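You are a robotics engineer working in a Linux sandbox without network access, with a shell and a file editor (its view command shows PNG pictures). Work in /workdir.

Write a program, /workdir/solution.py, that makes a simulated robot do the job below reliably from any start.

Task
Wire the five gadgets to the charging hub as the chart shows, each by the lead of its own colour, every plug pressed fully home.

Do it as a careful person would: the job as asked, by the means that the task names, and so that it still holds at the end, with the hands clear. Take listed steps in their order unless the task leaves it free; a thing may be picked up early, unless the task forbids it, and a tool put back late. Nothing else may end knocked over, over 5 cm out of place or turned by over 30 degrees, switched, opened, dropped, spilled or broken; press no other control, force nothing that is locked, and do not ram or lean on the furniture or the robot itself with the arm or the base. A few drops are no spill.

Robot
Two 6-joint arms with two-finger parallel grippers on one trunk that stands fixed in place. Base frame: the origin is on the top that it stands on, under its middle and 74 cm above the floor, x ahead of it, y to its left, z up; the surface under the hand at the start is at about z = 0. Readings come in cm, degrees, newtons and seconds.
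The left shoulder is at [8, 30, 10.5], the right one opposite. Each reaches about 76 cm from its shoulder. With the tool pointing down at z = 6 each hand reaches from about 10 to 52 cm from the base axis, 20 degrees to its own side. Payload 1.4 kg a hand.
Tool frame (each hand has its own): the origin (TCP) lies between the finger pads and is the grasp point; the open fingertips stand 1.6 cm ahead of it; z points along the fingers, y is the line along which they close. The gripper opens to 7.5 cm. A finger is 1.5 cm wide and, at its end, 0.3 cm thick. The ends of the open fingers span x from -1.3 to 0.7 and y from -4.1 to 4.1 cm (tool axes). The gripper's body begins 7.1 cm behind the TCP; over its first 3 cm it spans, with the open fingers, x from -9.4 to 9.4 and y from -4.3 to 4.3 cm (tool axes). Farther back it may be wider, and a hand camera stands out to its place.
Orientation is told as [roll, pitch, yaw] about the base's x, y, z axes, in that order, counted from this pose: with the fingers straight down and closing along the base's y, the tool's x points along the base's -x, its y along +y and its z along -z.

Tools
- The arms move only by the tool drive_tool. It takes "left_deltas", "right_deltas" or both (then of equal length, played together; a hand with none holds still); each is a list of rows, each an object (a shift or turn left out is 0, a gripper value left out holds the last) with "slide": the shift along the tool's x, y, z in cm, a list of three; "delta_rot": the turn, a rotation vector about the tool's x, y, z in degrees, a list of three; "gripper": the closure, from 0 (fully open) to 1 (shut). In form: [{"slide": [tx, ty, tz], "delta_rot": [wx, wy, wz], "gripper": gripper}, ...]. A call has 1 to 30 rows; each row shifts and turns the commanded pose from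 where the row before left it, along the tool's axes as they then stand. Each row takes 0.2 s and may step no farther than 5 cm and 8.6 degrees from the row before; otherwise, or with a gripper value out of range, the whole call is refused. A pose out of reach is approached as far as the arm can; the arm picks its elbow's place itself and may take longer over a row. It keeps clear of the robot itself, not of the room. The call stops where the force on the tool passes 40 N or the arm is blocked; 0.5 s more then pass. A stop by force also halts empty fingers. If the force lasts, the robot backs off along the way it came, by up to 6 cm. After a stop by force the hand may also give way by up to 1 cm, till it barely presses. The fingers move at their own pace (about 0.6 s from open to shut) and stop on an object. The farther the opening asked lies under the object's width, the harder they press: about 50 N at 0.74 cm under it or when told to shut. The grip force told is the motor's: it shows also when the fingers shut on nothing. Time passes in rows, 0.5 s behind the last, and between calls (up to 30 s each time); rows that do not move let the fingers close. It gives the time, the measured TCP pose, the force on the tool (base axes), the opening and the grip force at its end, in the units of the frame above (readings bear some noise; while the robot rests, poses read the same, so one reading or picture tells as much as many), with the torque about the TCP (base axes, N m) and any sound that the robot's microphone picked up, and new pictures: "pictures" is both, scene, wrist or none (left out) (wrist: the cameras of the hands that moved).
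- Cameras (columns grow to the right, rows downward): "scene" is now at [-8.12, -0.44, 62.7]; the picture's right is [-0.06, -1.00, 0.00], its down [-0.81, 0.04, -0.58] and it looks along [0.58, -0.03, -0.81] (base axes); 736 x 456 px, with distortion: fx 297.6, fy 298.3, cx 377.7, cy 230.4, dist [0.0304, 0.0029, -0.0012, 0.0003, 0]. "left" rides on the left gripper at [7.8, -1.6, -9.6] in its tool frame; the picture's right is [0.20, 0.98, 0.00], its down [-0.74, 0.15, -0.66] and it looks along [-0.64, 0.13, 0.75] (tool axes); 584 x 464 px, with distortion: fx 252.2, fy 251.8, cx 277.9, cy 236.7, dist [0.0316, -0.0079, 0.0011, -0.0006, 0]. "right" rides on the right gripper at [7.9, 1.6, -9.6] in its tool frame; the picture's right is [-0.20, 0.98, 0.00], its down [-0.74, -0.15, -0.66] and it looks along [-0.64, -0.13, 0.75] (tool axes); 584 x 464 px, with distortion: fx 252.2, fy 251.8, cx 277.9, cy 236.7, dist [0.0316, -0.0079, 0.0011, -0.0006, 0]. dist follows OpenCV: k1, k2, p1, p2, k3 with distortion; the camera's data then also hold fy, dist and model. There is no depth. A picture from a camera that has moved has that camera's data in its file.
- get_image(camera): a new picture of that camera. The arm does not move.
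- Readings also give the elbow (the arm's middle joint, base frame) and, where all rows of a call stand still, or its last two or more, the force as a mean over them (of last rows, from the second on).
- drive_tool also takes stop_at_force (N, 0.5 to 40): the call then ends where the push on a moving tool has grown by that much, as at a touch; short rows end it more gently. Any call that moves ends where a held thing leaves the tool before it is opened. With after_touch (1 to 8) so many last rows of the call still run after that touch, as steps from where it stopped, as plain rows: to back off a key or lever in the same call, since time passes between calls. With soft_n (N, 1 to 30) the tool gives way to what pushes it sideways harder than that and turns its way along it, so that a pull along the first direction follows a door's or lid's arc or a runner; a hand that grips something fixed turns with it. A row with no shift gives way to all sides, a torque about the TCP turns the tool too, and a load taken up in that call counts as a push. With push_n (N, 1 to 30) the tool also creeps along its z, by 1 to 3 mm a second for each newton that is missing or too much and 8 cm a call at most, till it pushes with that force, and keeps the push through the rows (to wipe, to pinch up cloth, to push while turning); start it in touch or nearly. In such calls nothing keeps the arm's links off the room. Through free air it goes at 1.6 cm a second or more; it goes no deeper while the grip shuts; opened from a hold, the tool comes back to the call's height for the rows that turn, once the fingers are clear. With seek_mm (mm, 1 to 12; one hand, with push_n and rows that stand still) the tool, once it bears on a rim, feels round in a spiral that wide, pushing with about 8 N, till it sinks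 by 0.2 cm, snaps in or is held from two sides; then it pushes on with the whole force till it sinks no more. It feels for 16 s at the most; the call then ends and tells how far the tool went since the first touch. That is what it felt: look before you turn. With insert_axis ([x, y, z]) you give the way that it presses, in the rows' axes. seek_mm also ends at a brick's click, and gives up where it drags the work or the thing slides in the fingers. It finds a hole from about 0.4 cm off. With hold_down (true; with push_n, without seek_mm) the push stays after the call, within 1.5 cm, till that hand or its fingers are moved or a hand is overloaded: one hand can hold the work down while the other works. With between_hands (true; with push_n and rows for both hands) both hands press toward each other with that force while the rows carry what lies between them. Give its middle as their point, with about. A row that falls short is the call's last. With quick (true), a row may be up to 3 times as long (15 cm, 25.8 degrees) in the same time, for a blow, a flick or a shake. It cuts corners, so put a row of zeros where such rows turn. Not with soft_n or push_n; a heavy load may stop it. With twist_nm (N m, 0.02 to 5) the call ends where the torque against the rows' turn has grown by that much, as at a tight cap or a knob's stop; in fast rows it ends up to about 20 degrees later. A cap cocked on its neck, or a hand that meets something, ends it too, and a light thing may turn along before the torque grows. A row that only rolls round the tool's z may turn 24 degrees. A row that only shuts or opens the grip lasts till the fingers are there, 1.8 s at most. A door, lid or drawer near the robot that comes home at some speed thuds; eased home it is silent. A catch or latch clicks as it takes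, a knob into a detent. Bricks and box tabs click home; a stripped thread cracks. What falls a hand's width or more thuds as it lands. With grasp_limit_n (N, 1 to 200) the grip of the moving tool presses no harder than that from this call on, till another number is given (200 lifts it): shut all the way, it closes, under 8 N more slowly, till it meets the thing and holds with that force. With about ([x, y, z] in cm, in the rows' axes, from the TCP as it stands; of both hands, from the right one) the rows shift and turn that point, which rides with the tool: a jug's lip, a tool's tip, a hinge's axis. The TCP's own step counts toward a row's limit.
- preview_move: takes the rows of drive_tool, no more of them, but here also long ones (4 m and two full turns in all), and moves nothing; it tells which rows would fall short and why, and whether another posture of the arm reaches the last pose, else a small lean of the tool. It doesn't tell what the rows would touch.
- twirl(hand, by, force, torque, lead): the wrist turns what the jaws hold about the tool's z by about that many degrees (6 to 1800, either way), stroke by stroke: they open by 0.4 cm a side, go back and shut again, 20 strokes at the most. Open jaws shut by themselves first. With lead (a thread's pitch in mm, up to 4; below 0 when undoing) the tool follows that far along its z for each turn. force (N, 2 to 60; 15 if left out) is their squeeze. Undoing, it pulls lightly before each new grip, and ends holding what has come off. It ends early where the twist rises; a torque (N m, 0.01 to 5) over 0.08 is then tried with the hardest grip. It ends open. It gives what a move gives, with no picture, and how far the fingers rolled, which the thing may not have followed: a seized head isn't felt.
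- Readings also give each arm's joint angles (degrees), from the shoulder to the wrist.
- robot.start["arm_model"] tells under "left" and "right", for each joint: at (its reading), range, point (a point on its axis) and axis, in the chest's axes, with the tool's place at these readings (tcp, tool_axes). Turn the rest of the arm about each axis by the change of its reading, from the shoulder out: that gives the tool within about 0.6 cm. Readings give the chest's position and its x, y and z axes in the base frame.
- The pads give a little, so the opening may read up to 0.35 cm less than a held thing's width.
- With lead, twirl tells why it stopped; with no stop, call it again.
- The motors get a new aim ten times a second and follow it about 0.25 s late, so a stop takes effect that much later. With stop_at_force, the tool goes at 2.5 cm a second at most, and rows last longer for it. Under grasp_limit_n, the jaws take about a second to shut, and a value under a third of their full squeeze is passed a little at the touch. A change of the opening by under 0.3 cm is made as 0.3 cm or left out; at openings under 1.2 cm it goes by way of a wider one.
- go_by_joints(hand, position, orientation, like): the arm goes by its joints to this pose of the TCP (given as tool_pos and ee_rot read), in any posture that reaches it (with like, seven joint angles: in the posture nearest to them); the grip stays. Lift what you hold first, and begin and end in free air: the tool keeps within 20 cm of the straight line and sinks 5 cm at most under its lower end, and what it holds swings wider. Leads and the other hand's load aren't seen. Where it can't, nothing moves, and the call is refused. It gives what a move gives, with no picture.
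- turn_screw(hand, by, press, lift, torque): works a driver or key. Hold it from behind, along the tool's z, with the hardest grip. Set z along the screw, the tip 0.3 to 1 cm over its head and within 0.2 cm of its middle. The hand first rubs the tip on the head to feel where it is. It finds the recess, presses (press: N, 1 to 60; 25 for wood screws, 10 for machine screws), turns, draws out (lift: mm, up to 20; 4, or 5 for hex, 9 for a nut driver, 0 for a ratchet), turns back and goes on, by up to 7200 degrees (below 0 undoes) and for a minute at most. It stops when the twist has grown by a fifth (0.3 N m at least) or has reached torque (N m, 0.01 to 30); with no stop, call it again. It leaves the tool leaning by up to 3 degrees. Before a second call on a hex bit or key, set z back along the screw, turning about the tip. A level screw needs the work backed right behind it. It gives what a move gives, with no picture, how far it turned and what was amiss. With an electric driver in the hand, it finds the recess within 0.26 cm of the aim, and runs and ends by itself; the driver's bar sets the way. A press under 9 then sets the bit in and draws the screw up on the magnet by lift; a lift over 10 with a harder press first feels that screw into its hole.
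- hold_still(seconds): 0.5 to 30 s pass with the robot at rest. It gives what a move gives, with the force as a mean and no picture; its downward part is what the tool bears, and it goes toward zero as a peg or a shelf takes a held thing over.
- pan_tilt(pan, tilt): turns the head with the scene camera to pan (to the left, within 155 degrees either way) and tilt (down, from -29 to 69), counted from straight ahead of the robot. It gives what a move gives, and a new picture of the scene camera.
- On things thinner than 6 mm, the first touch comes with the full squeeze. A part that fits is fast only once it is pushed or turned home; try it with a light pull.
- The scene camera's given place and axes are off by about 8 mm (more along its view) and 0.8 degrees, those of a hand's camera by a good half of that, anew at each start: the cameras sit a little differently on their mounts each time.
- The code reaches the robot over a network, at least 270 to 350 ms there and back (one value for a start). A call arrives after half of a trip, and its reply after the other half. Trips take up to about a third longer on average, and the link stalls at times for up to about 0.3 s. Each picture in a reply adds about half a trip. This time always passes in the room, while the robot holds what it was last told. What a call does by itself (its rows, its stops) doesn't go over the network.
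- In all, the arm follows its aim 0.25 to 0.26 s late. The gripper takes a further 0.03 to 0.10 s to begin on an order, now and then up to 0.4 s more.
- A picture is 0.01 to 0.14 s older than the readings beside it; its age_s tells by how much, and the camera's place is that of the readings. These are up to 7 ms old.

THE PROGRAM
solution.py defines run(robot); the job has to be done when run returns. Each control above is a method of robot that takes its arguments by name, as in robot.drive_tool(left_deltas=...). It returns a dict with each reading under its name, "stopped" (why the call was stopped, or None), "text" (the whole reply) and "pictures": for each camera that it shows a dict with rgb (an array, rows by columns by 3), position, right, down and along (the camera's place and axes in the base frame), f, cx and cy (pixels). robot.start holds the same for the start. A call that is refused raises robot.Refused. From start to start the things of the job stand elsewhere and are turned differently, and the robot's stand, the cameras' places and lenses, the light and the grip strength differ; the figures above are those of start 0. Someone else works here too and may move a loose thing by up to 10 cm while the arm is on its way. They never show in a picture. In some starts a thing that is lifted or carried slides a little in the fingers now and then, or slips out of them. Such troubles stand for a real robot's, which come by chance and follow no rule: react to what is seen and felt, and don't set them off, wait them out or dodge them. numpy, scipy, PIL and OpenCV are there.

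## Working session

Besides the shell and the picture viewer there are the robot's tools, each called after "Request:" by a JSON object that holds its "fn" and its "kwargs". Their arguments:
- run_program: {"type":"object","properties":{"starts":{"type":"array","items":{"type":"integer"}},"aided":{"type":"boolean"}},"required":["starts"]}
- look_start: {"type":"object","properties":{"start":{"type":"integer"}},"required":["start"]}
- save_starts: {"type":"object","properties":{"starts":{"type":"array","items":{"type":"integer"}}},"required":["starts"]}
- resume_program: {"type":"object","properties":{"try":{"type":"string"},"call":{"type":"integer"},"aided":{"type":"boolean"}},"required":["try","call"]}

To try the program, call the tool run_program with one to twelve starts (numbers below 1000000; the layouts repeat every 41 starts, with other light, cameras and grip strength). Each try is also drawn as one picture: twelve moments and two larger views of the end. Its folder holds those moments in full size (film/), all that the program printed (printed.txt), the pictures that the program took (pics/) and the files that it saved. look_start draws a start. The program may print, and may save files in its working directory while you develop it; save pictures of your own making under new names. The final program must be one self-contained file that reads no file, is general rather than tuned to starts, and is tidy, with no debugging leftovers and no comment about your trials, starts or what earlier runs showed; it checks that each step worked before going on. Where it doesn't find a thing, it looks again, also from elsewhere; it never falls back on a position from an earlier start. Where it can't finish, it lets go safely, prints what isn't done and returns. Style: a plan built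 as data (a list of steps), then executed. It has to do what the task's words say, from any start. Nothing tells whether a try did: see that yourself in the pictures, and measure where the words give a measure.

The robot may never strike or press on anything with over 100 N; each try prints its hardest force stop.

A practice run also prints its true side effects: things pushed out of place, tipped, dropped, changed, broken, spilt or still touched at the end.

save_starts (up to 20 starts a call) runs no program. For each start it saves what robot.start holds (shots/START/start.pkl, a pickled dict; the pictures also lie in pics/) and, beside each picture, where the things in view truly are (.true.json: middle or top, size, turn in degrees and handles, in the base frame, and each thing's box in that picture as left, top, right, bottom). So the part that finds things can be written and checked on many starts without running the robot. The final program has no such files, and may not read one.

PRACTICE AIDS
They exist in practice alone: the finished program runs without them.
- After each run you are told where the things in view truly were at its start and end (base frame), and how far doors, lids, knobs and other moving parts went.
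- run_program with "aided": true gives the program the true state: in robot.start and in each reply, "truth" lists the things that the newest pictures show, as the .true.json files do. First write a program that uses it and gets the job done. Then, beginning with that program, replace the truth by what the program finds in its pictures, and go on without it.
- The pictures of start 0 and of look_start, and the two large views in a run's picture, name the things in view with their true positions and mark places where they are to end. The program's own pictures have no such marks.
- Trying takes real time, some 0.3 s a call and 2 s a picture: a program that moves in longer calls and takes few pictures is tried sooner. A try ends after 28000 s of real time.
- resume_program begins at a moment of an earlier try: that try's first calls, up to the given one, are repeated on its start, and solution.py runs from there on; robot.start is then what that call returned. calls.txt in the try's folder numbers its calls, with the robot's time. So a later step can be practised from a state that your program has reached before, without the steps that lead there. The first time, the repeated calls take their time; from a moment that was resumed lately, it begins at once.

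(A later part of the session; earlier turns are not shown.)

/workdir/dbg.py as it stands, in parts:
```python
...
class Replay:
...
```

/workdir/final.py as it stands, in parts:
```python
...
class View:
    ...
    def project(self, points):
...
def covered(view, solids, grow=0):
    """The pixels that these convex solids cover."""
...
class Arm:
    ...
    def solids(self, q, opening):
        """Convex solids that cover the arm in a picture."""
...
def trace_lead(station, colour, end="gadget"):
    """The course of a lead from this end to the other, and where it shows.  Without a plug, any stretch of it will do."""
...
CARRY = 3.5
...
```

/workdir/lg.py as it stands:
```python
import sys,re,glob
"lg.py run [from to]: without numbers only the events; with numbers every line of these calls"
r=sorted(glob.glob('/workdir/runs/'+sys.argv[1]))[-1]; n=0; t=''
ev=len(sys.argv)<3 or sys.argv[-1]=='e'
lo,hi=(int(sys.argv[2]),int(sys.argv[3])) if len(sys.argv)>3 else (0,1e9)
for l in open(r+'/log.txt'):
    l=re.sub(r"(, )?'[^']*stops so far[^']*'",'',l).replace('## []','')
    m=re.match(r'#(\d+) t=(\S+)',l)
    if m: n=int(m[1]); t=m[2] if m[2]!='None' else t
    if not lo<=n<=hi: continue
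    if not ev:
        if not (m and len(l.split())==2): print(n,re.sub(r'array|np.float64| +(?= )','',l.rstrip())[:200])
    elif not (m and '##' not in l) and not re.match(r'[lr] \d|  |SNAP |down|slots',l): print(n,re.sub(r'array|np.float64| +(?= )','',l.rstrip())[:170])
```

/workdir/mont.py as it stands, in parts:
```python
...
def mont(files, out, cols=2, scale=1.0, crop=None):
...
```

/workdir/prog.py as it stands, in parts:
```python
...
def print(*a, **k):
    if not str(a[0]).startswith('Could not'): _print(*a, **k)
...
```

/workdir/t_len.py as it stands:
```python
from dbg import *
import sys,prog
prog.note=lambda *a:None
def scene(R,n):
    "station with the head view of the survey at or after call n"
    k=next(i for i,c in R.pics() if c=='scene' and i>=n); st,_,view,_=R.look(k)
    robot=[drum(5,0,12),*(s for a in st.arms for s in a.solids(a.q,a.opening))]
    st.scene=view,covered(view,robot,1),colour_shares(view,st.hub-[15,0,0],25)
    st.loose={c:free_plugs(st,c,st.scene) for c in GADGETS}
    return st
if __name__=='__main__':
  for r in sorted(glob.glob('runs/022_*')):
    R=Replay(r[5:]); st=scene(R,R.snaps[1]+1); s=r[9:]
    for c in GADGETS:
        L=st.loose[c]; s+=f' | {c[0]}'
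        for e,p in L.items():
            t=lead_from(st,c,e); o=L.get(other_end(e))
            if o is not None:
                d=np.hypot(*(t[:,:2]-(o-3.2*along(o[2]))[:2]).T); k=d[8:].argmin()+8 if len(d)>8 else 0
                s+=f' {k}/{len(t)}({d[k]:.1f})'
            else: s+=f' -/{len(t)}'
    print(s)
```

Request:
{"fn": "run_program", "kwargs": {"starts": [370,374,381,382,385,388,391,392,394,397,401,409]}}

```text
start 370: the program ran to its end; ended at 1398 s after 489 calls; force stops 0; side effects: none; picture: runs/055_start370/film.png
truly, at the start (base frame, cm): red lead middle [9.7, 54.9, 0.2]; red wide plug middle [12.1, 68.3, 0.5], turned -19.0 degrees; red small plug middle [16.3, 66.8, 0.6], turned -19.0 degrees; blue lead middle [35.6, 73.6, 0.2]; blue wide plug middle [39.0, 83.1, 0.5], turned -32.0 degrees; blue small plug middle [42.7, 80.6, 0.5], turned -32.0 degrees; white lead middle [27.5, 40.5, 0.2]; white wide plug middle [27.8, 50.6, 0.5], turned -14.0 degrees; white small plug middle [32.1, 49.4, 0.5], turned -14.0 degrees; yellow lead middle [19.4, 14.4, 0.2]; yellow wide plug middle [13.7, 27.2, 0.5], turned 15.0 degrees; yellow small plug middle [18.0, 28.4, 0.6], turned 15.0 degrees; green lead middle [36.4, 10.0, 0.2]; green wide plug middle [36.3, 22.6, 0.5], turned 29.0 degrees; green small plug middle [40.2, 24.6, 0.5], turned 29.0 degrees; wifi router middle [47.6, 27.3, 7.3], turned -91.0 degrees
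truly, at the end (base frame, cm): red lead middle [1.0, 52.2, 0.2]; red wide plug middle [10.3, 65.2, 0.5], turned -39.0 degrees; red small plug middle [11.8, 55.0, 0.6], turned -37.0 degrees; blue lead middle [33.8, 53.9, 1.7]; blue wide plug middle [42.0, 51.7, 2.8], turned -90.0 degrees; blue small plug middle [41.5, 60.5, 2.8], turned -88.0 degrees; white lead middle [33.3, 31.5, 1.5]; white wide plug middle [42.0, 37.3, 2.9], turned -90.0 degrees; white small plug middle [43.5, 27.3, 2.8], turned -90.0 degrees; yellow lead middle [30.9, 32.3, 1.2]; yellow wide plug middle [42.0, 48.1, 2.8], turned -90.0 degrees; yellow small plug middle [41.9, 16.5, 2.8], turned -90.0 degrees; green lead middle [30.6, 24.5, 1.0]; green wide plug middle [42.0, 40.9, 2.8], turned -89.0 degrees; green small plug middle [41.2, 5.3, 2.8], turned -92.0 degrees
Not done: plug the red lead into the pocket radio; plug the red lead into port 3

start 374: the program ran to its end; ended at 942 s after 369 calls; force stops 0; side effects: none; picture: runs/055_start374/film.png
truly, at the start (base frame, cm): red lead middle [9.6, 55.4, 0.2]; red wide plug middle [10.0, 68.9, 0.5], turned -11.0 degrees; red small plug middle [14.3, 68.1, 0.6], turned -11.0 degrees; blue lead middle [34.3, 62.6, 0.2]; blue wide plug middle [27.7, 70.2, 0.5], turned 28.0 degrees; blue small plug middle [31.6, 72.2, 0.5], turned 28.0 degrees; white lead middle [19.9, 28.9, 0.2]; white wide plug middle [24.3, 38.0, 0.5], turned -38.0 degrees; white small plug middle [27.7, 35.2, 0.5], turned -38.0 degrees; yellow lead middle [26.7, 8.0, 0.2]; yellow wide plug middle [20.5, 20.6, 0.5], turned 17.0 degrees; yellow small plug middle [24.7, 21.9, 0.6], turned 17.0 degrees; green lead middle [34.5, 5.9,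 0.2]; green wide plug middle [32.6, 20.8, 0.5], turned -1.0 degrees; green small plug middle [37.0, 20.6, 0.5], turned -1.0 degrees; wifi router middle [37.0, 38.3, 7.3], turned -84.0 degrees
truly, at the end (base frame, cm): red lead middle [38.8, 56.7, 1.4]; red wide plug middle [42.0, 44.5, 2.8], turned -90.0 degrees; red small plug middle [44.2, 73.3, 2.8], turned -89.0 degrees; blue lead middle [33.6, 54.8, 1.7]; blue wide plug middle [42.0, 51.7, 2.8], turned -90.0 degrees; blue small plug middle [41.5, 60.8, 2.8], turned -88.0 degrees; white lead middle [33.2, 32.1, 1.5]; white wide plug middle [41.9, 37.3, 2.9], turned -90.0 degrees; white small plug middle [43.5, 28.4, 2.8], turned -91.0 degrees; yellow lead middle [31.6, 31.7, 1.3]; yellow wide plug middle [42.0, 48.1, 2.8], turned -89.0 degrees; yellow small plug middle [41.9, 16.9, 2.8], turned -90.0 degrees; green lead middle [31.1, 22.2, 1.0]; green wide plug middle [42.0, 40.8, 2.8], turned -87.0 degrees; green small plug middle [41.2, 3.0, 2.8], turned -92.0 degrees
All five gadgets are wired to the hub.

start 381: the program ran to its end; ended at 1252 s after 466 calls; force stops 0; side effects: none; picture: runs/055_start381/film.png
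truly, at the start (base frame, cm): red lead middle [9.9, 54.0, 0.2]; red wide plug middle [13.4, 67.1, 0.5], turned -24.0 degrees; red small plug middle [17.4, 65.3, 0.6], turned -24.0 degrees; blue lead middle [32.2, 57.3, 0.3]; blue wide plug middle [29.9, 64.1, 0.5], turned 4.0 degrees; blue small plug middle [34.3, 64.3, 0.5], turned 4.0 degrees; white lead middle [27.7, 44.3, 0.2]; white wide plug middle [27.0, 52.1, 0.5], turned 24.0 degrees; white small plug middle [31.0, 53.8, 0.5], turned 24.0 degrees; yellow lead middle [15.0, 16.1, 0.2]; yellow wide plug middle [13.2, 30.1, 0.5], turned -2.0 degrees; yellow small plug middle [17.6, 30.0, 0.6], turned -2.0 degrees; green lead middle [30.4, 24.1, 0.2]; green wide plug middle [28.5, 39.0, 0.5], turned -1.0 degrees; green small plug middle [32.9, 38.8, 0.5], turned -1.0 degrees; wifi router middle [42.0, 28.7, 7.3], turned -77.0 degrees
truly, at the end (base frame, cm): red lead middle [37.4, 57.2, 1.8]; red wide plug middle [42.0, 44.5, 2.8], turned -90.0 degrees; red small plug middle [44.1, 74.3, 2.8], turned -89.0 degrees; blue lead middle [36.3, 57.5, 2.0]; blue wide plug middle [42.0, 51.7, 2.8], turned -91.0 degrees; blue small plug middle [41.5, 60.9, 2.8], turned -88.0 degrees; white lead middle [37.8, 38.0, 1.9]; white wide plug middle [42.0, 37.3, 2.8], turned -90.0 degrees; white small plug middle [43.5, 28.6, 2.8], turned -92.0 degrees; yellow lead middle [30.8, 32.0, 1.3]; yellow wide plug middle [42.0, 48.1, 2.9], turned -90.0 degrees; yellow small plug middle [42.0, 16.9, 2.8], turned -90.0 degrees; green lead middle [30.3, 22.9, 0.9]; green wide plug middle [41.9, 40.8, 2.8], turned -87.0 degrees; green small plug middle [41.2, 5.7, 2.8], turned -91.0 degrees
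All five gadgets are wired to the hub.

start 382: the program ran to its end; ended at 1368 s after 523 calls; force stops 0; side effects: none; picture: runs/055_start382/film.png
truly, at the start (base frame, cm): red lead middle [12.6, 56.6, 0.2]; red wide plug middle [9.1, 69.7, 0.5], turned 6.0 degrees; red small plug middle [13.5, 70.2, 0.6], turned 5.0 degrees; blue lead middle [34.4, 66.8, 0.2]; blue wide plug middle [30.6, 76.2, 0.5], turned 9.0 degrees; blue small plug middle [35.0, 76.8, 0.5], turned 9.0 degrees; white lead middle [27.9, 40.5, 0.2]; white wide plug middle [21.6, 48.3, 0.5], turned 26.0 degrees; white small plug middle [25.6, 50.2, 0.5], turned 26.0 degrees; yellow lead middle [22.1, 6.9, 0.2]; yellow wide plug middle [22.9, 20.9, 0.5], turned -12.0 degrees; yellow small plug middle [27.2, 20.0, 0.6], turned -12.0 degrees; green lead middle [32.8, 13.4, 0.2]; green wide plug middle [31.6, 28.1, 0.5], turned 2.0 degrees; green small plug middle [36.0, 28.2, 0.5], turned 2.0 degrees; wifi router middle [38.1, 38.3, 7.3], turned -57.0 degrees
truly, at the end (base frame, cm): red lead middle [34.7, 59.6, 2.1]; red wide plug middle [42.0, 44.5, 2.9], turned -90.0 degrees; red small plug middle [44.2, 73.6, 2.8], turned -89.0 degrees; blue lead middle [33.9, 55.3, 1.7]; blue wide plug middle [42.0, 51.7, 2.8], turned -90.0 degrees; blue small plug middle [41.5, 61.8, 2.8], turned -87.0 degrees; white lead middle [35.5, 36.3, 1.7]; white wide plug middle [42.0, 37.3, 2.8], turned -90.0 degrees; white small plug middle [43.4, 28.9, 2.7], turned -97.0 degrees; yellow lead middle [34.8, 37.6, 1.9]; yellow wide plug middle [42.0, 48.1, 2.8], turned -91.0 degrees; yellow small plug middle [41.1, 22.2, 2.8], turned -120.0 degrees; green lead middle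 [30.4, 23.3, 1.1]; green wide plug middle [42.0, 40.8, 2.8], turned -88.0 degrees; green small plug middle [41.2, 5.1, 2.8], turned -93.0 degrees
All five gadgets are wired to the hub.

start 385: the program ran to its end; ended at 1212 s after 477 calls; force stops 0; side effects: none; picture: runs/055_start385/film.png
truly, at the start (base frame, cm): red lead middle [13.1, 16.8, 0.2]; red wide plug middle [16.7, 29.9, 0.5], turned -24.0 degrees; red small plug middle [20.7, 28.1, 0.6], turned -24.0 degrees; blue lead middle [30.7, 6.5, 0.2]; blue wide plug middle [28.2, 16.3, 0.5], turned 2.0 degrees; blue small plug middle [32.6, 16.3, 0.5], turned 2.0 degrees; white lead middle [32.2, -19.4, 0.4]; white wide plug middle [32.8, -13.8, 0.5], turned 30.0 degrees; white small plug middle [36.7, -11.8, 0.5], turned 30.0 degrees; yellow lead middle [14.3, -29.6, 0.2]; yellow wide plug middle [12.1, -15.7, 0.5], turned 0.0 degrees; yellow small plug middle [16.5, -15.7, 0.6], turned 0.0 degrees; green lead middle [34.2, -39.3, 0.2]; green wide plug middle [30.6, -24.7, 0.5], turned 6.0 degrees; green small plug middle [34.9, -24.4, 0.5], turned 6.0 degrees; wifi router middle [45.6, -22.7, 7.3], turned -103.0 degrees
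truly, at the end (base frame, cm): red lead middle [34.4, 9.8, 2.2]; red wide plug middle [42.0, -5.5, 2.8], turned -91.0 degrees; red small plug middle [44.2, 24.3, 2.8], turned -90.0 degrees; blue lead middle [35.0, 2.5, 1.5]; blue wide plug middle [42.0, 1.7, 2.8], turned -90.0 degrees; blue small plug middle [41.5, 10.2, 2.8], turned -86.0 degrees; white lead middle [33.9, -16.1, 1.5]; white wide plug middle [42.0, -12.7, 2.8], turned -90.0 degrees; white small plug middle [43.5, -22.9, 2.8], turned -89.0 degrees; yellow lead middle [31.1, -18.2, 1.3]; yellow wide plug middle [42.0, -1.9, 2.8], turned -90.0 degrees; yellow small plug middle [42.0, -34.2, 2.8], turned -90.0 degrees; green lead middle [30.3, -27.0, 1.1]; green wide plug middle [42.0, -9.1, 2.8], turned -89.0 degrees; green small plug middle [41.2, -45.2, 2.8], turned -92.0 degrees
All five gadgets are wired to the hub.

start 388: the program ran to its end; ended at 1351 s after 533 calls; force stops 0; side effects: none; picture: runs/055_start388/film.png
truly, at the start (base frame, cm): red lead middle [16.0, 14.0, 0.2]; red wide plug middle [15.0, 27.5, 0.5], turned -5.0 degrees; red small plug middle [19.3, 27.2, 0.6], turned -5.0 degrees; blue lead middle [29.7, 17.9, 0.2]; blue wide plug middle [30.4, 28.0, 0.5], turned -17.0 degrees; blue small plug middle [34.6, 26.6, 0.5], turned -17.0 degrees; white lead middle [29.2, -12.4, 0.2]; white wide plug middle [23.9, -3.8, 0.5], turned 19.0 degrees; white small plug middle [28.1, -2.5, 0.5], turned 19.0 degrees; yellow lead middle [23.2, -41.4, 0.3]; yellow wide plug middle [22.5, -27.4, 0.5], turned -6.0 degrees; yellow small plug middle [26.9, -27.8, 0.6], turned -6.0 degrees; green lead middle [35.7, -19.6, 0.2]; green wide plug middle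 [34.9, -6.2, 0.5], turned 21.0 degrees; green small plug middle [39.0, -4.7, 0.5], turned 21.0 degrees; pocket radio middle [45.6, 21.2, 4.3], turned -74.0 degrees
truly, at the end (base frame, cm): red lead middle [33.3, 10.6, 2.2]; red wide plug middle [42.0, -0.5, 2.8], turned -90.0 degrees; red small plug middle [44.2, 25.1, 2.8], turned -90.0 degrees; blue lead middle [33.2, 10.4, 1.3]; blue wide plug middle [42.0, 6.7, 2.8], turned -91.0 degrees; blue small plug middle [41.5, 15.5, 2.8], turned -89.0 degrees; white lead middle [33.2, -12.9, 1.6]; white wide plug middle [42.0, -7.7, 2.8], turned -90.0 degrees; white small plug middle [43.5, -16.9, 2.8], turned -91.0 degrees; yellow lead middle [30.9, -12.8, 1.2]; yellow wide plug middle [42.0, 3.1, 2.8], turned -89.0 degrees; yellow small plug middle [42.0, -28.0, 2.8], turned -91.0 degrees; green lead middle [30.4, -21.0, 1.2]; green wide plug middle [42.0, -4.1, 2.8], turned -89.0 degrees; green small plug middle [41.2, -39.6, 2.8], turned -93.0 degrees
All five gadgets are wired to the hub.

start 391: the program ran to its end; ended at 1071 s after 403 calls; force stops 0; side effects: none; picture: runs/055_start391/film.png
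truly, at the start (base frame, cm): red lead middle [19.4, 41.1, 0.3]; red wide plug middle [16.4, 54.9, 0.5], turned 6.0 degrees; red small plug middle [21.1, 54.1, 0.6], turned 7.0 degrees; blue lead middle [26.6, 39.0, 0.4]; blue wide plug middle [31.1, 47.8, 0.5], turned -37.0 degrees; blue small plug middle [34.0, 45.8, 0.5], turned -38.0 degrees; white lead middle [21.7, 10.7, 0.2]; white wide plug middle [18.3, 20.5, 0.5], turned -2.0 degrees; white small plug middle [22.7, 20.2, 0.5], turned -2.0 degrees; yellow lead middle [9.7, -6.6, 0.2]; yellow wide plug middle [16.0, 6.0, 0.5], turned -36.0 degrees; yellow small plug middle [19.6, 3.4, 0.6], turned -35.0 degrees; green lead middle [31.3, 5.4, 0.2]; green wide plug middle [36.1, 19.6, 0.5], turned -27.0 degrees; green small plug middle [39.9, 17.5, 0.5], turned -27.0 degrees; battery pack middle [46.3, 41.5, 6.9], turned -78.0 degrees
truly, at the end (base frame, cm): red lead middle [33.6, 38.9, 2.1]; red wide plug middle [42.0, 24.5, 2.8], turned -91.0 degrees; red small plug middle [44.1, 54.0, 2.8], turned -89.0 degrees; blue lead middle [33.2, 35.9, 1.5]; blue wide plug middle [42.0, 31.7, 2.8], turned -92.0 degrees; blue small plug middle [41.5, 41.5, 2.8], turned -85.0 degrees; white lead middle [33.4, 11.2, 1.7]; white wide plug middle [42.0, 17.3, 2.9], turned -90.0 degrees; white small plug middle [43.5, 8.2, 2.8], turned -91.0 degrees; yellow lead middle [31.0, 12.1, 1.4]; yellow wide plug middle [42.0, 28.1, 2.9], turned -90.0 degrees; yellow small plug middle [42.0, -3.8, 2.8], turned -90.0 degrees; green lead middle [30.4, 2.7, 1.0]; green wide plug middle [42.0, 20.8, 2.8], turned -89.0 degrees; green small plug middle [41.2, -15.1, 2.8], turned -90.0 degrees
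All five gadgets are wired to the hub.

start 392: the program ran to its end; ended at 1193 s after 467 calls; force stops 0; side effects: none; picture: runs/055_start392/film.png
truly, at the start (base frame, cm): red lead middle [27.4, 30.6, 0.2]; blue lead middle [19.2, 20.0, 0.2]; blue wide plug middle [17.3, 30.0, 0.5], turned -2.0 degrees; blue small plug middle [21.7, 29.7, 0.5], turned -2.0 degrees; white lead middle [22.9, -11.7, 0.2]; white wide plug middle [18.8, -3.0, 0.5], turned 13.0 degrees; white small plug middle [23.2, -2.1, 0.5], turned 13.0 degrees; yellow lead middle [28.6, -32.5, 0.2]; yellow wide plug middle [20.8, -20.8, 0.5], turned 25.0 degrees; yellow small plug middle [24.8, -19.0, 0.6], turned 25.0 degrees; green lead middle [39.7, -11.0, 4.8]; green wide plug middle [32.8, -0.4, 0.5], turned 18.0 degrees; green small plug middle [37.0, 0.8, 0.5], turned 18.0 degrees; pocket radio middle [44.0, 32.0, 4.3], turned -79.0 degrees; mosquito trap middle [46.9, -34.2, 6.8], turned -88.0 degrees; emergency lantern middle [46.2, -22.1, 7.5], turned -87.0 degrees
truly, at the end (base frame, cm): red lead middle [35.8, 15.3, 1.7]; red wide plug middle [42.0, 4.5, 2.8], turned -90.0 degrees; red small plug middle [44.2, 31.9, 2.8], turned -90.0 degrees; blue lead middle [33.2, 15.0, 1.6]; blue wide plug middle [42.0, 11.7, 2.9], turned -90.0 degrees; blue small plug middle [41.4, 20.4, 2.8], turned -82.0 degrees; white lead middle [33.4, -7.7, 1.5]; white wide plug middle [42.0, -2.7, 2.8], turned -90.0 degrees; white small plug middle [43.5, -11.9, 2.8], turned -91.0 degrees; yellow lead middle [30.5, -7.0, 1.1]; yellow wide plug middle [42.0, 8.1, 2.8], turned -89.0 degrees; yellow small plug middle [41.9, -21.9, 2.8], turned -90.0 degrees; green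 lead middle [30.7, -18.3, 1.9]; green wide plug middle [42.0, 0.9, 2.8], turned -90.0 degrees; green small plug middle [41.2, -34.2, 2.8], turned -93.0 degrees
All five gadgets are wired to the hub.

start 394: the program ran to its end; ended at 1170 s after 445 calls; force stops 0; side effects: none; picture: runs/055_start394/film.png
truly, at the start (base frame, cm): red lead middle [22.7, 18.3, 0.2]; red wide plug middle [13.5, 28.0, 0.5], turned 21.0 degrees; red small plug middle [17.6, 29.6, 0.6], turned 21.0 degrees; blue lead middle [36.8, 35.3, 0.2]; blue wide plug middle [40.5, 43.9, 0.5], turned -23.0 degrees; blue small plug middle [44.5, 42.0, 0.5], turned -23.0 degrees; white lead middle [20.5, -1.3, 0.2]; white wide plug middle [21.5, 8.8, 0.5], turned -18.0 degrees; white small plug middle [25.6, 7.2, 0.5], turned -18.0 degrees; yellow lead middle [28.8, -29.8, 0.2]; yellow wide plug middle [20.5, -18.4, 0.5], turned 27.0 degrees; yellow small plug middle [24.4, -16.4, 0.6], turned 27.0 degrees; green lead middle [37.3, -26.5, 0.2]; green wide plug middle [35.0, -11.8, 0.5], turned 3.0 degrees; green small plug middle [39.4, -11.7, 0.5], turned 3.0 degrees; pocket radio middle [42.3, 31.5, 4.3], turned -104.0 degrees
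truly, at the end (base frame, cm): red lead middle [35.2, 16.8, 1.8]; red wide plug middle [41.9, 4.5, 2.8], turned -90.0 degrees; red small plug middle [44.2, 31.4, 2.8], turned -90.0 degrees; blue lead middle [33.2, 15.3, 1.5]; blue wide plug middle [42.0, 11.7, 2.8], turned -90.0 degrees; blue small plug middle [41.4, 20.2, 2.8], turned -82.0 degrees; white lead middle [33.2, -7.9, 1.7]; white wide plug middle [42.0, -2.7, 2.9], turned -90.0 degrees; white small plug middle [43.5, -11.8, 2.8], turned -90.0 degrees; yellow lead middle [31.3, -8.5, 1.1]; yellow wide plug middle [42.0, 8.1, 2.8], turned -89.0 degrees; yellow small plug middle [42.0, -23.5, 2.8], turned -90.0 degrees; green lead middle [30.3, -17.0, 1.0]; green wide plug middle [42.0, 0.9, 2.8], turned -88.0 degrees; green small plug middle [41.2, -35.5, 2.8], turned -91.0 degrees
All five gadgets are wired to the hub.

start 397: the program ran to its end; ended at 1171 s after 444 calls; force stops 0; side effects: none; picture: runs/055_start397/film.png
truly, at the start (base frame, cm): red lead middle [7.4, 52.9, 0.2]; red wide plug middle [11.9, 65.6, 0.5], turned -29.0 degrees; red small plug middle [15.8, 63.6, 0.6], turned -29.0 degrees; blue lead middle [32.3, 70.4, 0.2]; blue wide plug middle [30.1, 80.2, 0.5], turned 0.0 degrees; blue small plug middle [34.5, 80.1, 0.5], turned 0.0 degrees; white lead middle [30.7, 40.5, 0.2]; white wide plug middle [32.0, 48.5, 0.5], turned 7.0 degrees; white small plug middle [36.3, 48.9, 0.5], turned 7.0 degrees; yellow lead middle [25.4, 20.4, 0.2]; yellow wide plug middle [31.1, 33.3, 0.5], turned -32.0 degrees; yellow small plug middle [34.8, 30.9, 0.6], turned -33.0 degrees; green lead middle [35.9, 27.6, 0.3]; green wide plug middle [33.6, 40.2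, 0.5], turned 35.0 degrees; green small plug middle [37.2, 42.6, 0.5], turned 35.0 degrees; wifi router middle [43.5, 29.0, 7.3], turned -79.0 degrees
truly, at the end (base frame, cm): red lead middle [38.7, 56.4, 1.5]; red wide plug middle [42.0, 44.5, 2.9], turned -90.0 degrees; red small plug middle [44.2, 72.9, 2.8], turned -90.0 degrees; blue lead middle [34.0, 54.1, 1.7]; blue wide plug middle [42.0, 51.7, 2.8], turned -91.0 degrees; blue small plug middle [41.5, 60.8, 2.8], turned -90.0 degrees; white lead middle [33.9, 34.9, 1.5]; white wide plug middle [42.0, 37.3, 2.9], turned -89.0 degrees; white small plug middle [43.5, 28.5, 2.8], turned -89.0 degrees; yellow lead middle [31.5, 31.6, 1.4]; yellow wide plug middle [42.0, 48.1, 2.8], turned -89.0 degrees; yellow small plug middle [42.0, 16.6, 2.8], turned -90.0 degrees; green lead middle [30.6, 23.7, 0.9]; green wide plug middle [42.0, 40.9, 2.8], turned -90.0 degrees; green small plug middle [41.2, 4.6, 2.8], turned -91.0 degrees
All five gadgets are wired to the hub.

start 401: the program ran to its end; ended at 1042 s after 389 calls; force stops 0; side effects: none; picture: runs/055_start401/film.png
truly, at the start (base frame, cm): red lead middle [21.3, 26.1, 0.2]; blue lead middle [33.1, 26.2, 0.2]; blue wide plug middle [35.7, 36.0, 0.5], turned -27.0 degrees; blue small plug middle [39.5, 33.9, 0.5], turned -27.0 degrees; white lead middle [15.8, -0.6, 0.2]; white wide plug middle [19.1, 8.9, 0.5], turned -31.0 degrees; white small plug middle [22.8, 6.5, 0.5], turned -31.0 degrees; yellow lead middle [29.5, -19.4, 0.2]; yellow wide plug middle [32.6, -9.0, 0.5], turned 22.0 degrees; yellow small plug middle [36.7, -7.3, 0.6], turned 22.0 degrees; green lead middle [46.3, -25.4, 3.7]; green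 wide plug middle [35.4, -16.9, 0.5], turned 32.0 degrees; green small plug middle [39.1, -14.7, 0.5], turned 32.0 degrees; pocket radio middle [46.6, 33.2, 4.3], turned -94.0 degrees; battery pack middle [47.1, 21.4, 6.9], turned -91.0 degrees; emergency lantern middle [45.8, -24.7, 7.5], turned -97.0 degrees
truly, at the end (base frame, cm): red lead middle [33.8, 16.8, 2.7]; red wide plug middle [42.0, 4.5, 2.8], turned -90.0 degrees; red small plug middle [44.2, 33.0, 2.8], turned -89.0 degrees; blue lead middle [33.2, 16.1, 1.4]; blue wide plug middle [42.0, 11.7, 2.8], turned -91.0 degrees; blue small plug middle [41.5, 21.3, 2.8], turned -88.0 degrees; white lead middle [33.3, -8.4, 1.8]; white wide plug middle [42.0, -2.7, 2.9], turned -90.0 degrees; white small plug middle [43.5, -12.8, 2.8], turned -90.0 degrees; yellow lead middle [32.2, -6.7, 1.2]; yellow wide plug middle [42.0, 8.1, 2.8], turned -90.0 degrees; yellow small plug middle [42.0, -24.7, 2.8], turned -89.0 degrees; green lead middle [30.5, -17.7, 1.2]; green wide plug middle [42.0, 0.8, 2.8], turned -89.0 degrees; green small plug middle [41.2, -35.5, 2.8], turned -93.0 degrees
All five gadgets are wired to the hub.

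start 409: the program ran to its end; ended at 1272 s after 489 calls; force stops 0; side effects: none; picture: runs/055_start409/film.png
truly, at the start (base frame, cm): red lead middle [24.9, 13.1, 0.2]; red wide plug middle [22.4, 26.0, 0.5], turned -32.0 degrees; red small plug middle [26.1, 23.7, 0.6], turned -32.0 degrees; blue lead middle [32.6, 22.5, 0.2]; blue wide plug middle [29.7, 32.2, 0.5], turned 4.0 degrees; blue small plug middle [34.1, 32.4, 0.5], turned 4.0 degrees; white lead middle [25.4, 1.4, 0.2]; white wide plug middle [17.6, 7.9, 0.5], turned 37.0 degrees; white small plug middle [21.2, 10.5, 0.5], turned 37.0 degrees; yellow lead middle [21.2, -18.6, 0.2]; yellow wide plug middle [17.6, -5.0, 0.5], turned 6.0 degrees; yellow small plug middle [21.9, -4.5, 0.6], turned 6.0 degrees; green lead middle [34.6, -14.3, 0.2]; green wide plug middle [37.9, -1.1, 0.5], turned -8.0 degrees; green small plug middle [42.2, -1.9, 0.5], turned -8.0 degrees; pocket radio middle [43.3, 32.3, 4.3], turned -116.0 degrees
truly, at the end (base frame, cm): red lead middle [38.9, 14.6, 2.3]; red wide plug middle [41.9, 4.5, 2.8], turned -90.0 degrees; red small plug middle [44.2, 33.1, 2.8], turned -90.0 degrees; blue lead middle [32.9, 15.2, 1.4]; blue wide plug middle [41.9, 11.8, 2.8], turned -92.0 degrees; blue small plug middle [41.4, 19.7, 2.7], turned -87.0 degrees; white lead middle [33.2, -7.9, 1.7]; white wide plug middle [42.0, -2.7, 2.9], turned -90.0 degrees; white small plug middle [43.5, -11.8, 2.8], turned -90.0 degrees; yellow lead middle [30.8, -7.5, 1.3]; yellow wide plug middle [42.0, 8.1, 2.8], turned -89.0 degrees; yellow small plug middle [42.0, -23.1, 2.8], turned -91.0 degrees; green lead middle [30.9, -15.9, 1.2]; green wide plug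 middle [42.0, 0.9, 2.8], turned -89.0 degrees; green small plug middle [41.2, -35.5, 2.8], turned -91.0 degrees
All five gadgets are wired to the hub.
```

```bash
cd /workdir && cp -r parts parts_055; cat > ev.sh <<'EOF'
#!/bin/bash
# ev.sh run: the events of a run
python3 lg.py $1 | grep -E "^[0-9]+ (TROUBLE|LAY|TUG|RELAY|STRETCH|DRAW|AGAIN|TAKE|CARRY)|width 0\.[89]" | cut -c1-${2:-95}
EOF
chmod +x ev.sh; for s in 370 382; do echo "== $s"; ./ev.sh 055_start$s | uniq -f1; done; python3 lg.py 055_start370 | grep "plugs red" | cut -c1-130 | awk 'NR%3==0' | head -20
```

```text
== 370
69 CARRY blue [40.43 58.04 13.45] [46.28 60.84 0. ] left [ 0.91 0. -0.42]
94 LAY blue gadget [ 31.1 69.4 104.55] left 20 {'gadget': ([30.96, 62.07, 61.07]), 'hub': ([26.
111 LAY blue gadget [ 19.31 47.82 142.81] left 0 {'gadget': ([36.94, 66.28, 15. ]), 'hub': ([35
126 TAKE blue gadget [36.72 64.91 15.04] left
151 TROUBLE the blue plug does not go into the battery pack
158 LAY blue gadget [18.79 64.42 76.38] left 0 {'gadget': ([23.58, 55.57, 90. ]), 'hub': ([19.1
176 TAKE blue gadget [23.29 54.21 94.57] left
199 TAKE blue hub [ 14.61 58.79 116.11] left
224 LAY green gadget [ 32.32 -0.89 150.01] left 0 {'gadget': ([37.77, 10.92, 41.05]), 'hub': ([
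243 TAKE green gadget [37.18 11.02 34.09] left
264 TAKE green hub [36.61 17.58 40.54] left
288 LAY white gadget [ 25.41 34.34 146.35] left 0 {'gadget': ([38.13, 28.05, 46.01]), 'hub': ([
304 TAKE white gadget [37.07 28.53 50.35] left
335 TAKE white hub [36.25 37.53 48.46] left
360 LAY yellow gadget [ 22.12 3.92 377.47] left 0 {'gadget': ([ 36.94, 19.35, 375. ]), 'hub': (
377 TAKE yellow gadget [37.33 16.87 7.16] left
399 TAKE yellow hub [35.35 22.28 1.94] left
429 TUG red gadget [ 37.79 98.76 777. ] [ 15.83 65.09 786. ] [ -7. -12.12 0. ] left [ 0. 0. -1.
437 TROUBLE the fingers have not closed on the red cord alone
444 TUG red gadget [ 36.37 100.11 780. ] [ 15.08 63.7 789. ] [ -7. -12.12 0. ] left [ 0. 0. -1.
459 TROUBLE no hand can get at the red plug for the gadget
462 TROUBLE no hand can get at the red plug for the hub
469 TROUBLE no hand can get at the red plug for the gadget
473 TROUBLE no hand can get at the red plug for the hub
480 TROUBLE no hand can get at the red plug for the gadget
484 TROUBLE no hand can get at the red plug for the hub
== 382
59 CARRY white [38.15 38.39 32.67] [47.4 28.46 0. ] left [ 0. 0. -1.]
83 CARRY green [ 41.26 3.91 -22.68] [46.25 5.09 0. ] left [ 0.91 0. -0.42]
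120 LAY green gadget [ 32.22 1.85 176.21] left 0 {'gadget': ([37.26, 10.58, 21.15]), 'hub': ([3
137 TAKE green gadget [36.28 8.63 30.26] left
167 TAKE green hub [36.37 12.83 11.67] left
190 LAY blue gadget [ 35.48 60.21 189.97] left 20 {'gadget': ([28.39, 61.07, 63.29]), 'hub': ([
205 TAKE blue gadget [27.59 61.98 59.55] left
232 TAKE blue hub [23.36 72.63 92.09] left
254 LAY yellow gadget [ 20.3 -3.83 177.37] left 0 {'gadget': ([37.6 , 23.51, 30. ]), 'hub': ([3
272 TAKE yellow gadget [38.11 20.16 26.9 ] left
294 TAKE yellow hub [36.73 25.07 16.92] left
318 LAY white gadget [ 29.33 34.78 158.96] left 0 {'gadget': ([35.87, 27.45, 57.48]), 'hub': ([
335 LAY white gadget [ 25.37 13.23 157.11] left 0 {'gadget': ([38.06, 14.56, 45. ]), 'hub': ([3
352 TAKE white gadget [38.45 12.26 48.83] left
385 TAKE white hub [ 35.58 19.46 -37. ] left
408 LAY red gadget [ 13.59 67.64 628.2 ] left 0 {'gadget': ([ 35.56, 79.98, 765. ]), 'hub': ([ 
416 TROUBLE the fingers have not closed on the red cord alone
423 TUG red gadget [ 14.42 95.37 810. ] [ 13.5 66.31 810. ] [10.72 -9. 0. ] left [ 0. 0. -1.]
430 TROUBLE the fingers have not closed on the red cord alone
436 LAY red gadget [ 15.51 47.73 604.5 ] left 0 {'gadget': ([ 30.91, 70.43, 420. ]), 'hub': ([ 
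454 TAKE red gadget [30.49 68.07 59.66] left
478 TAKE red hub [34.57 82.59 39.24] left
511 AGAIN white hub 1.68
```

View /workdir/runs/055_start370/film.png

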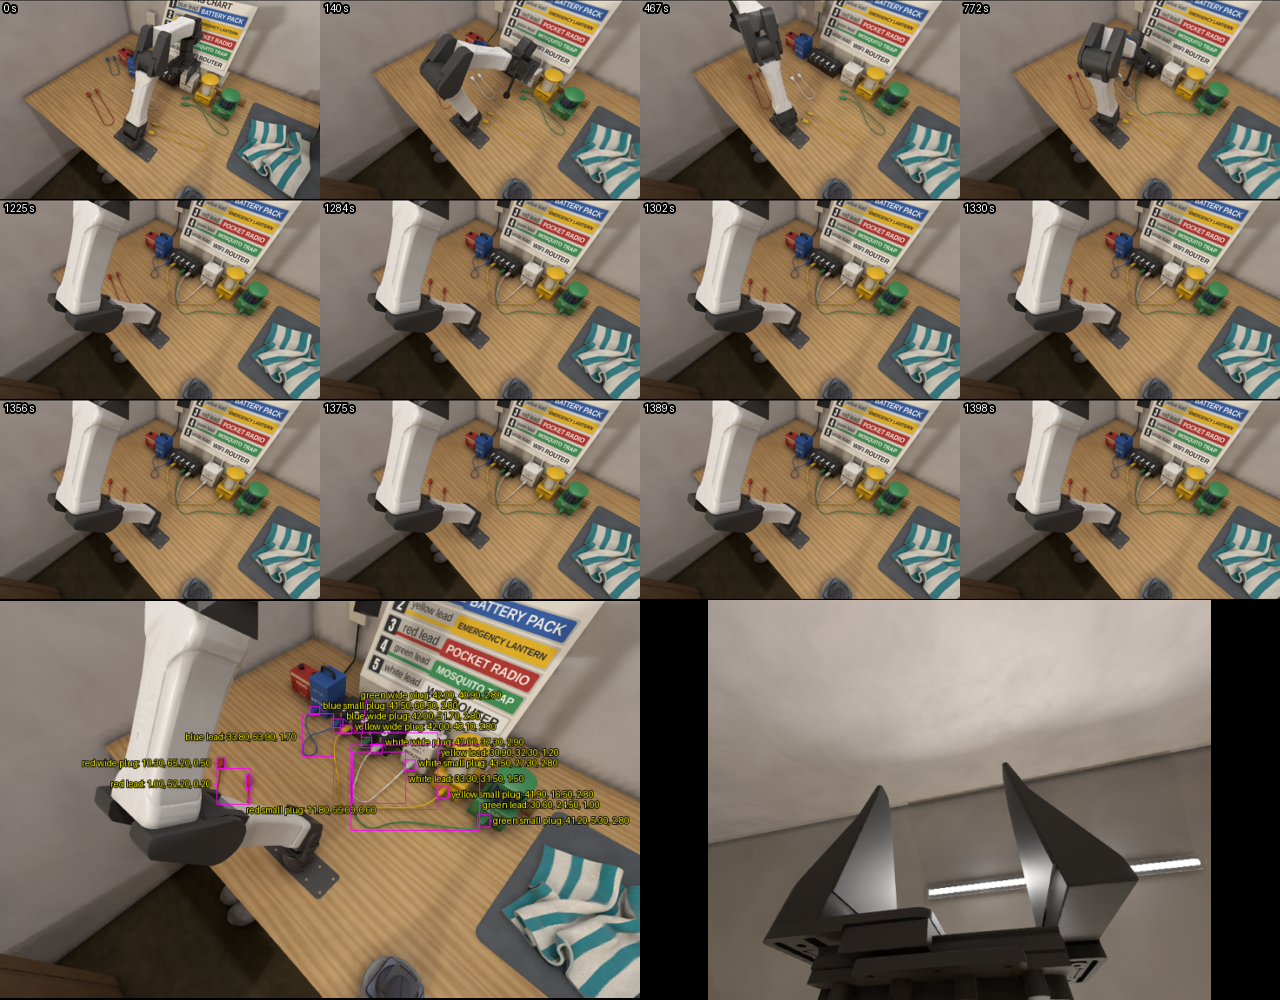

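```bash
cd /workdir && cat > t_x.py <<'EOF'
from t_len import *
ims=[]
for r,n in (('055_start370',429),('055_start370',459),('055_start382',408),('055_start382',423)):
    st=scene(Replay(r),n); view,hidden,shares=st.scene
    im=np.ascontiguousarray(np.array(view.picture['rgb'])[...,::-1])
    cs,_=cv2.findContours(hidden.astype(np.uint8),cv2.RETR_LIST,cv2.CHAIN_APPROX_NONE); cv2.drawContours(im,cs,-1,(255,255,0),1)
    arm=st.arms[0]
    h2=covered(view,arm.solids(np.array([0,-58,75,30,0,0.]),3),1)
    cs,_=cv2.findContours(h2.astype(np.uint8),cv2.RETR_LIST,cv2.CHAIN_APPROX_NONE); cv2.drawContours(im,cs,-1,(0,255,0),1)
    c,s=trace_lead(st,'red')
    for p,v in zip(view.project(c*[1,1,0]+[0,0,.2]),s): cv2.circle(im,tuple(int(x) for x in p),1,(255,0,0) if v else (255,255,255),-1)
    ims.append(im); print(st.loose['red'],view.position)
mont(ims,'v/a.png',2,1.1)
EOF
python3 t_x.py
```

```text
{} [-10.65   4.3   64.09]
{} [-10.65   4.3   64.09]
{} [-9.95  5.44 62.68]
{} [-9.95  5.44 62.68]
```

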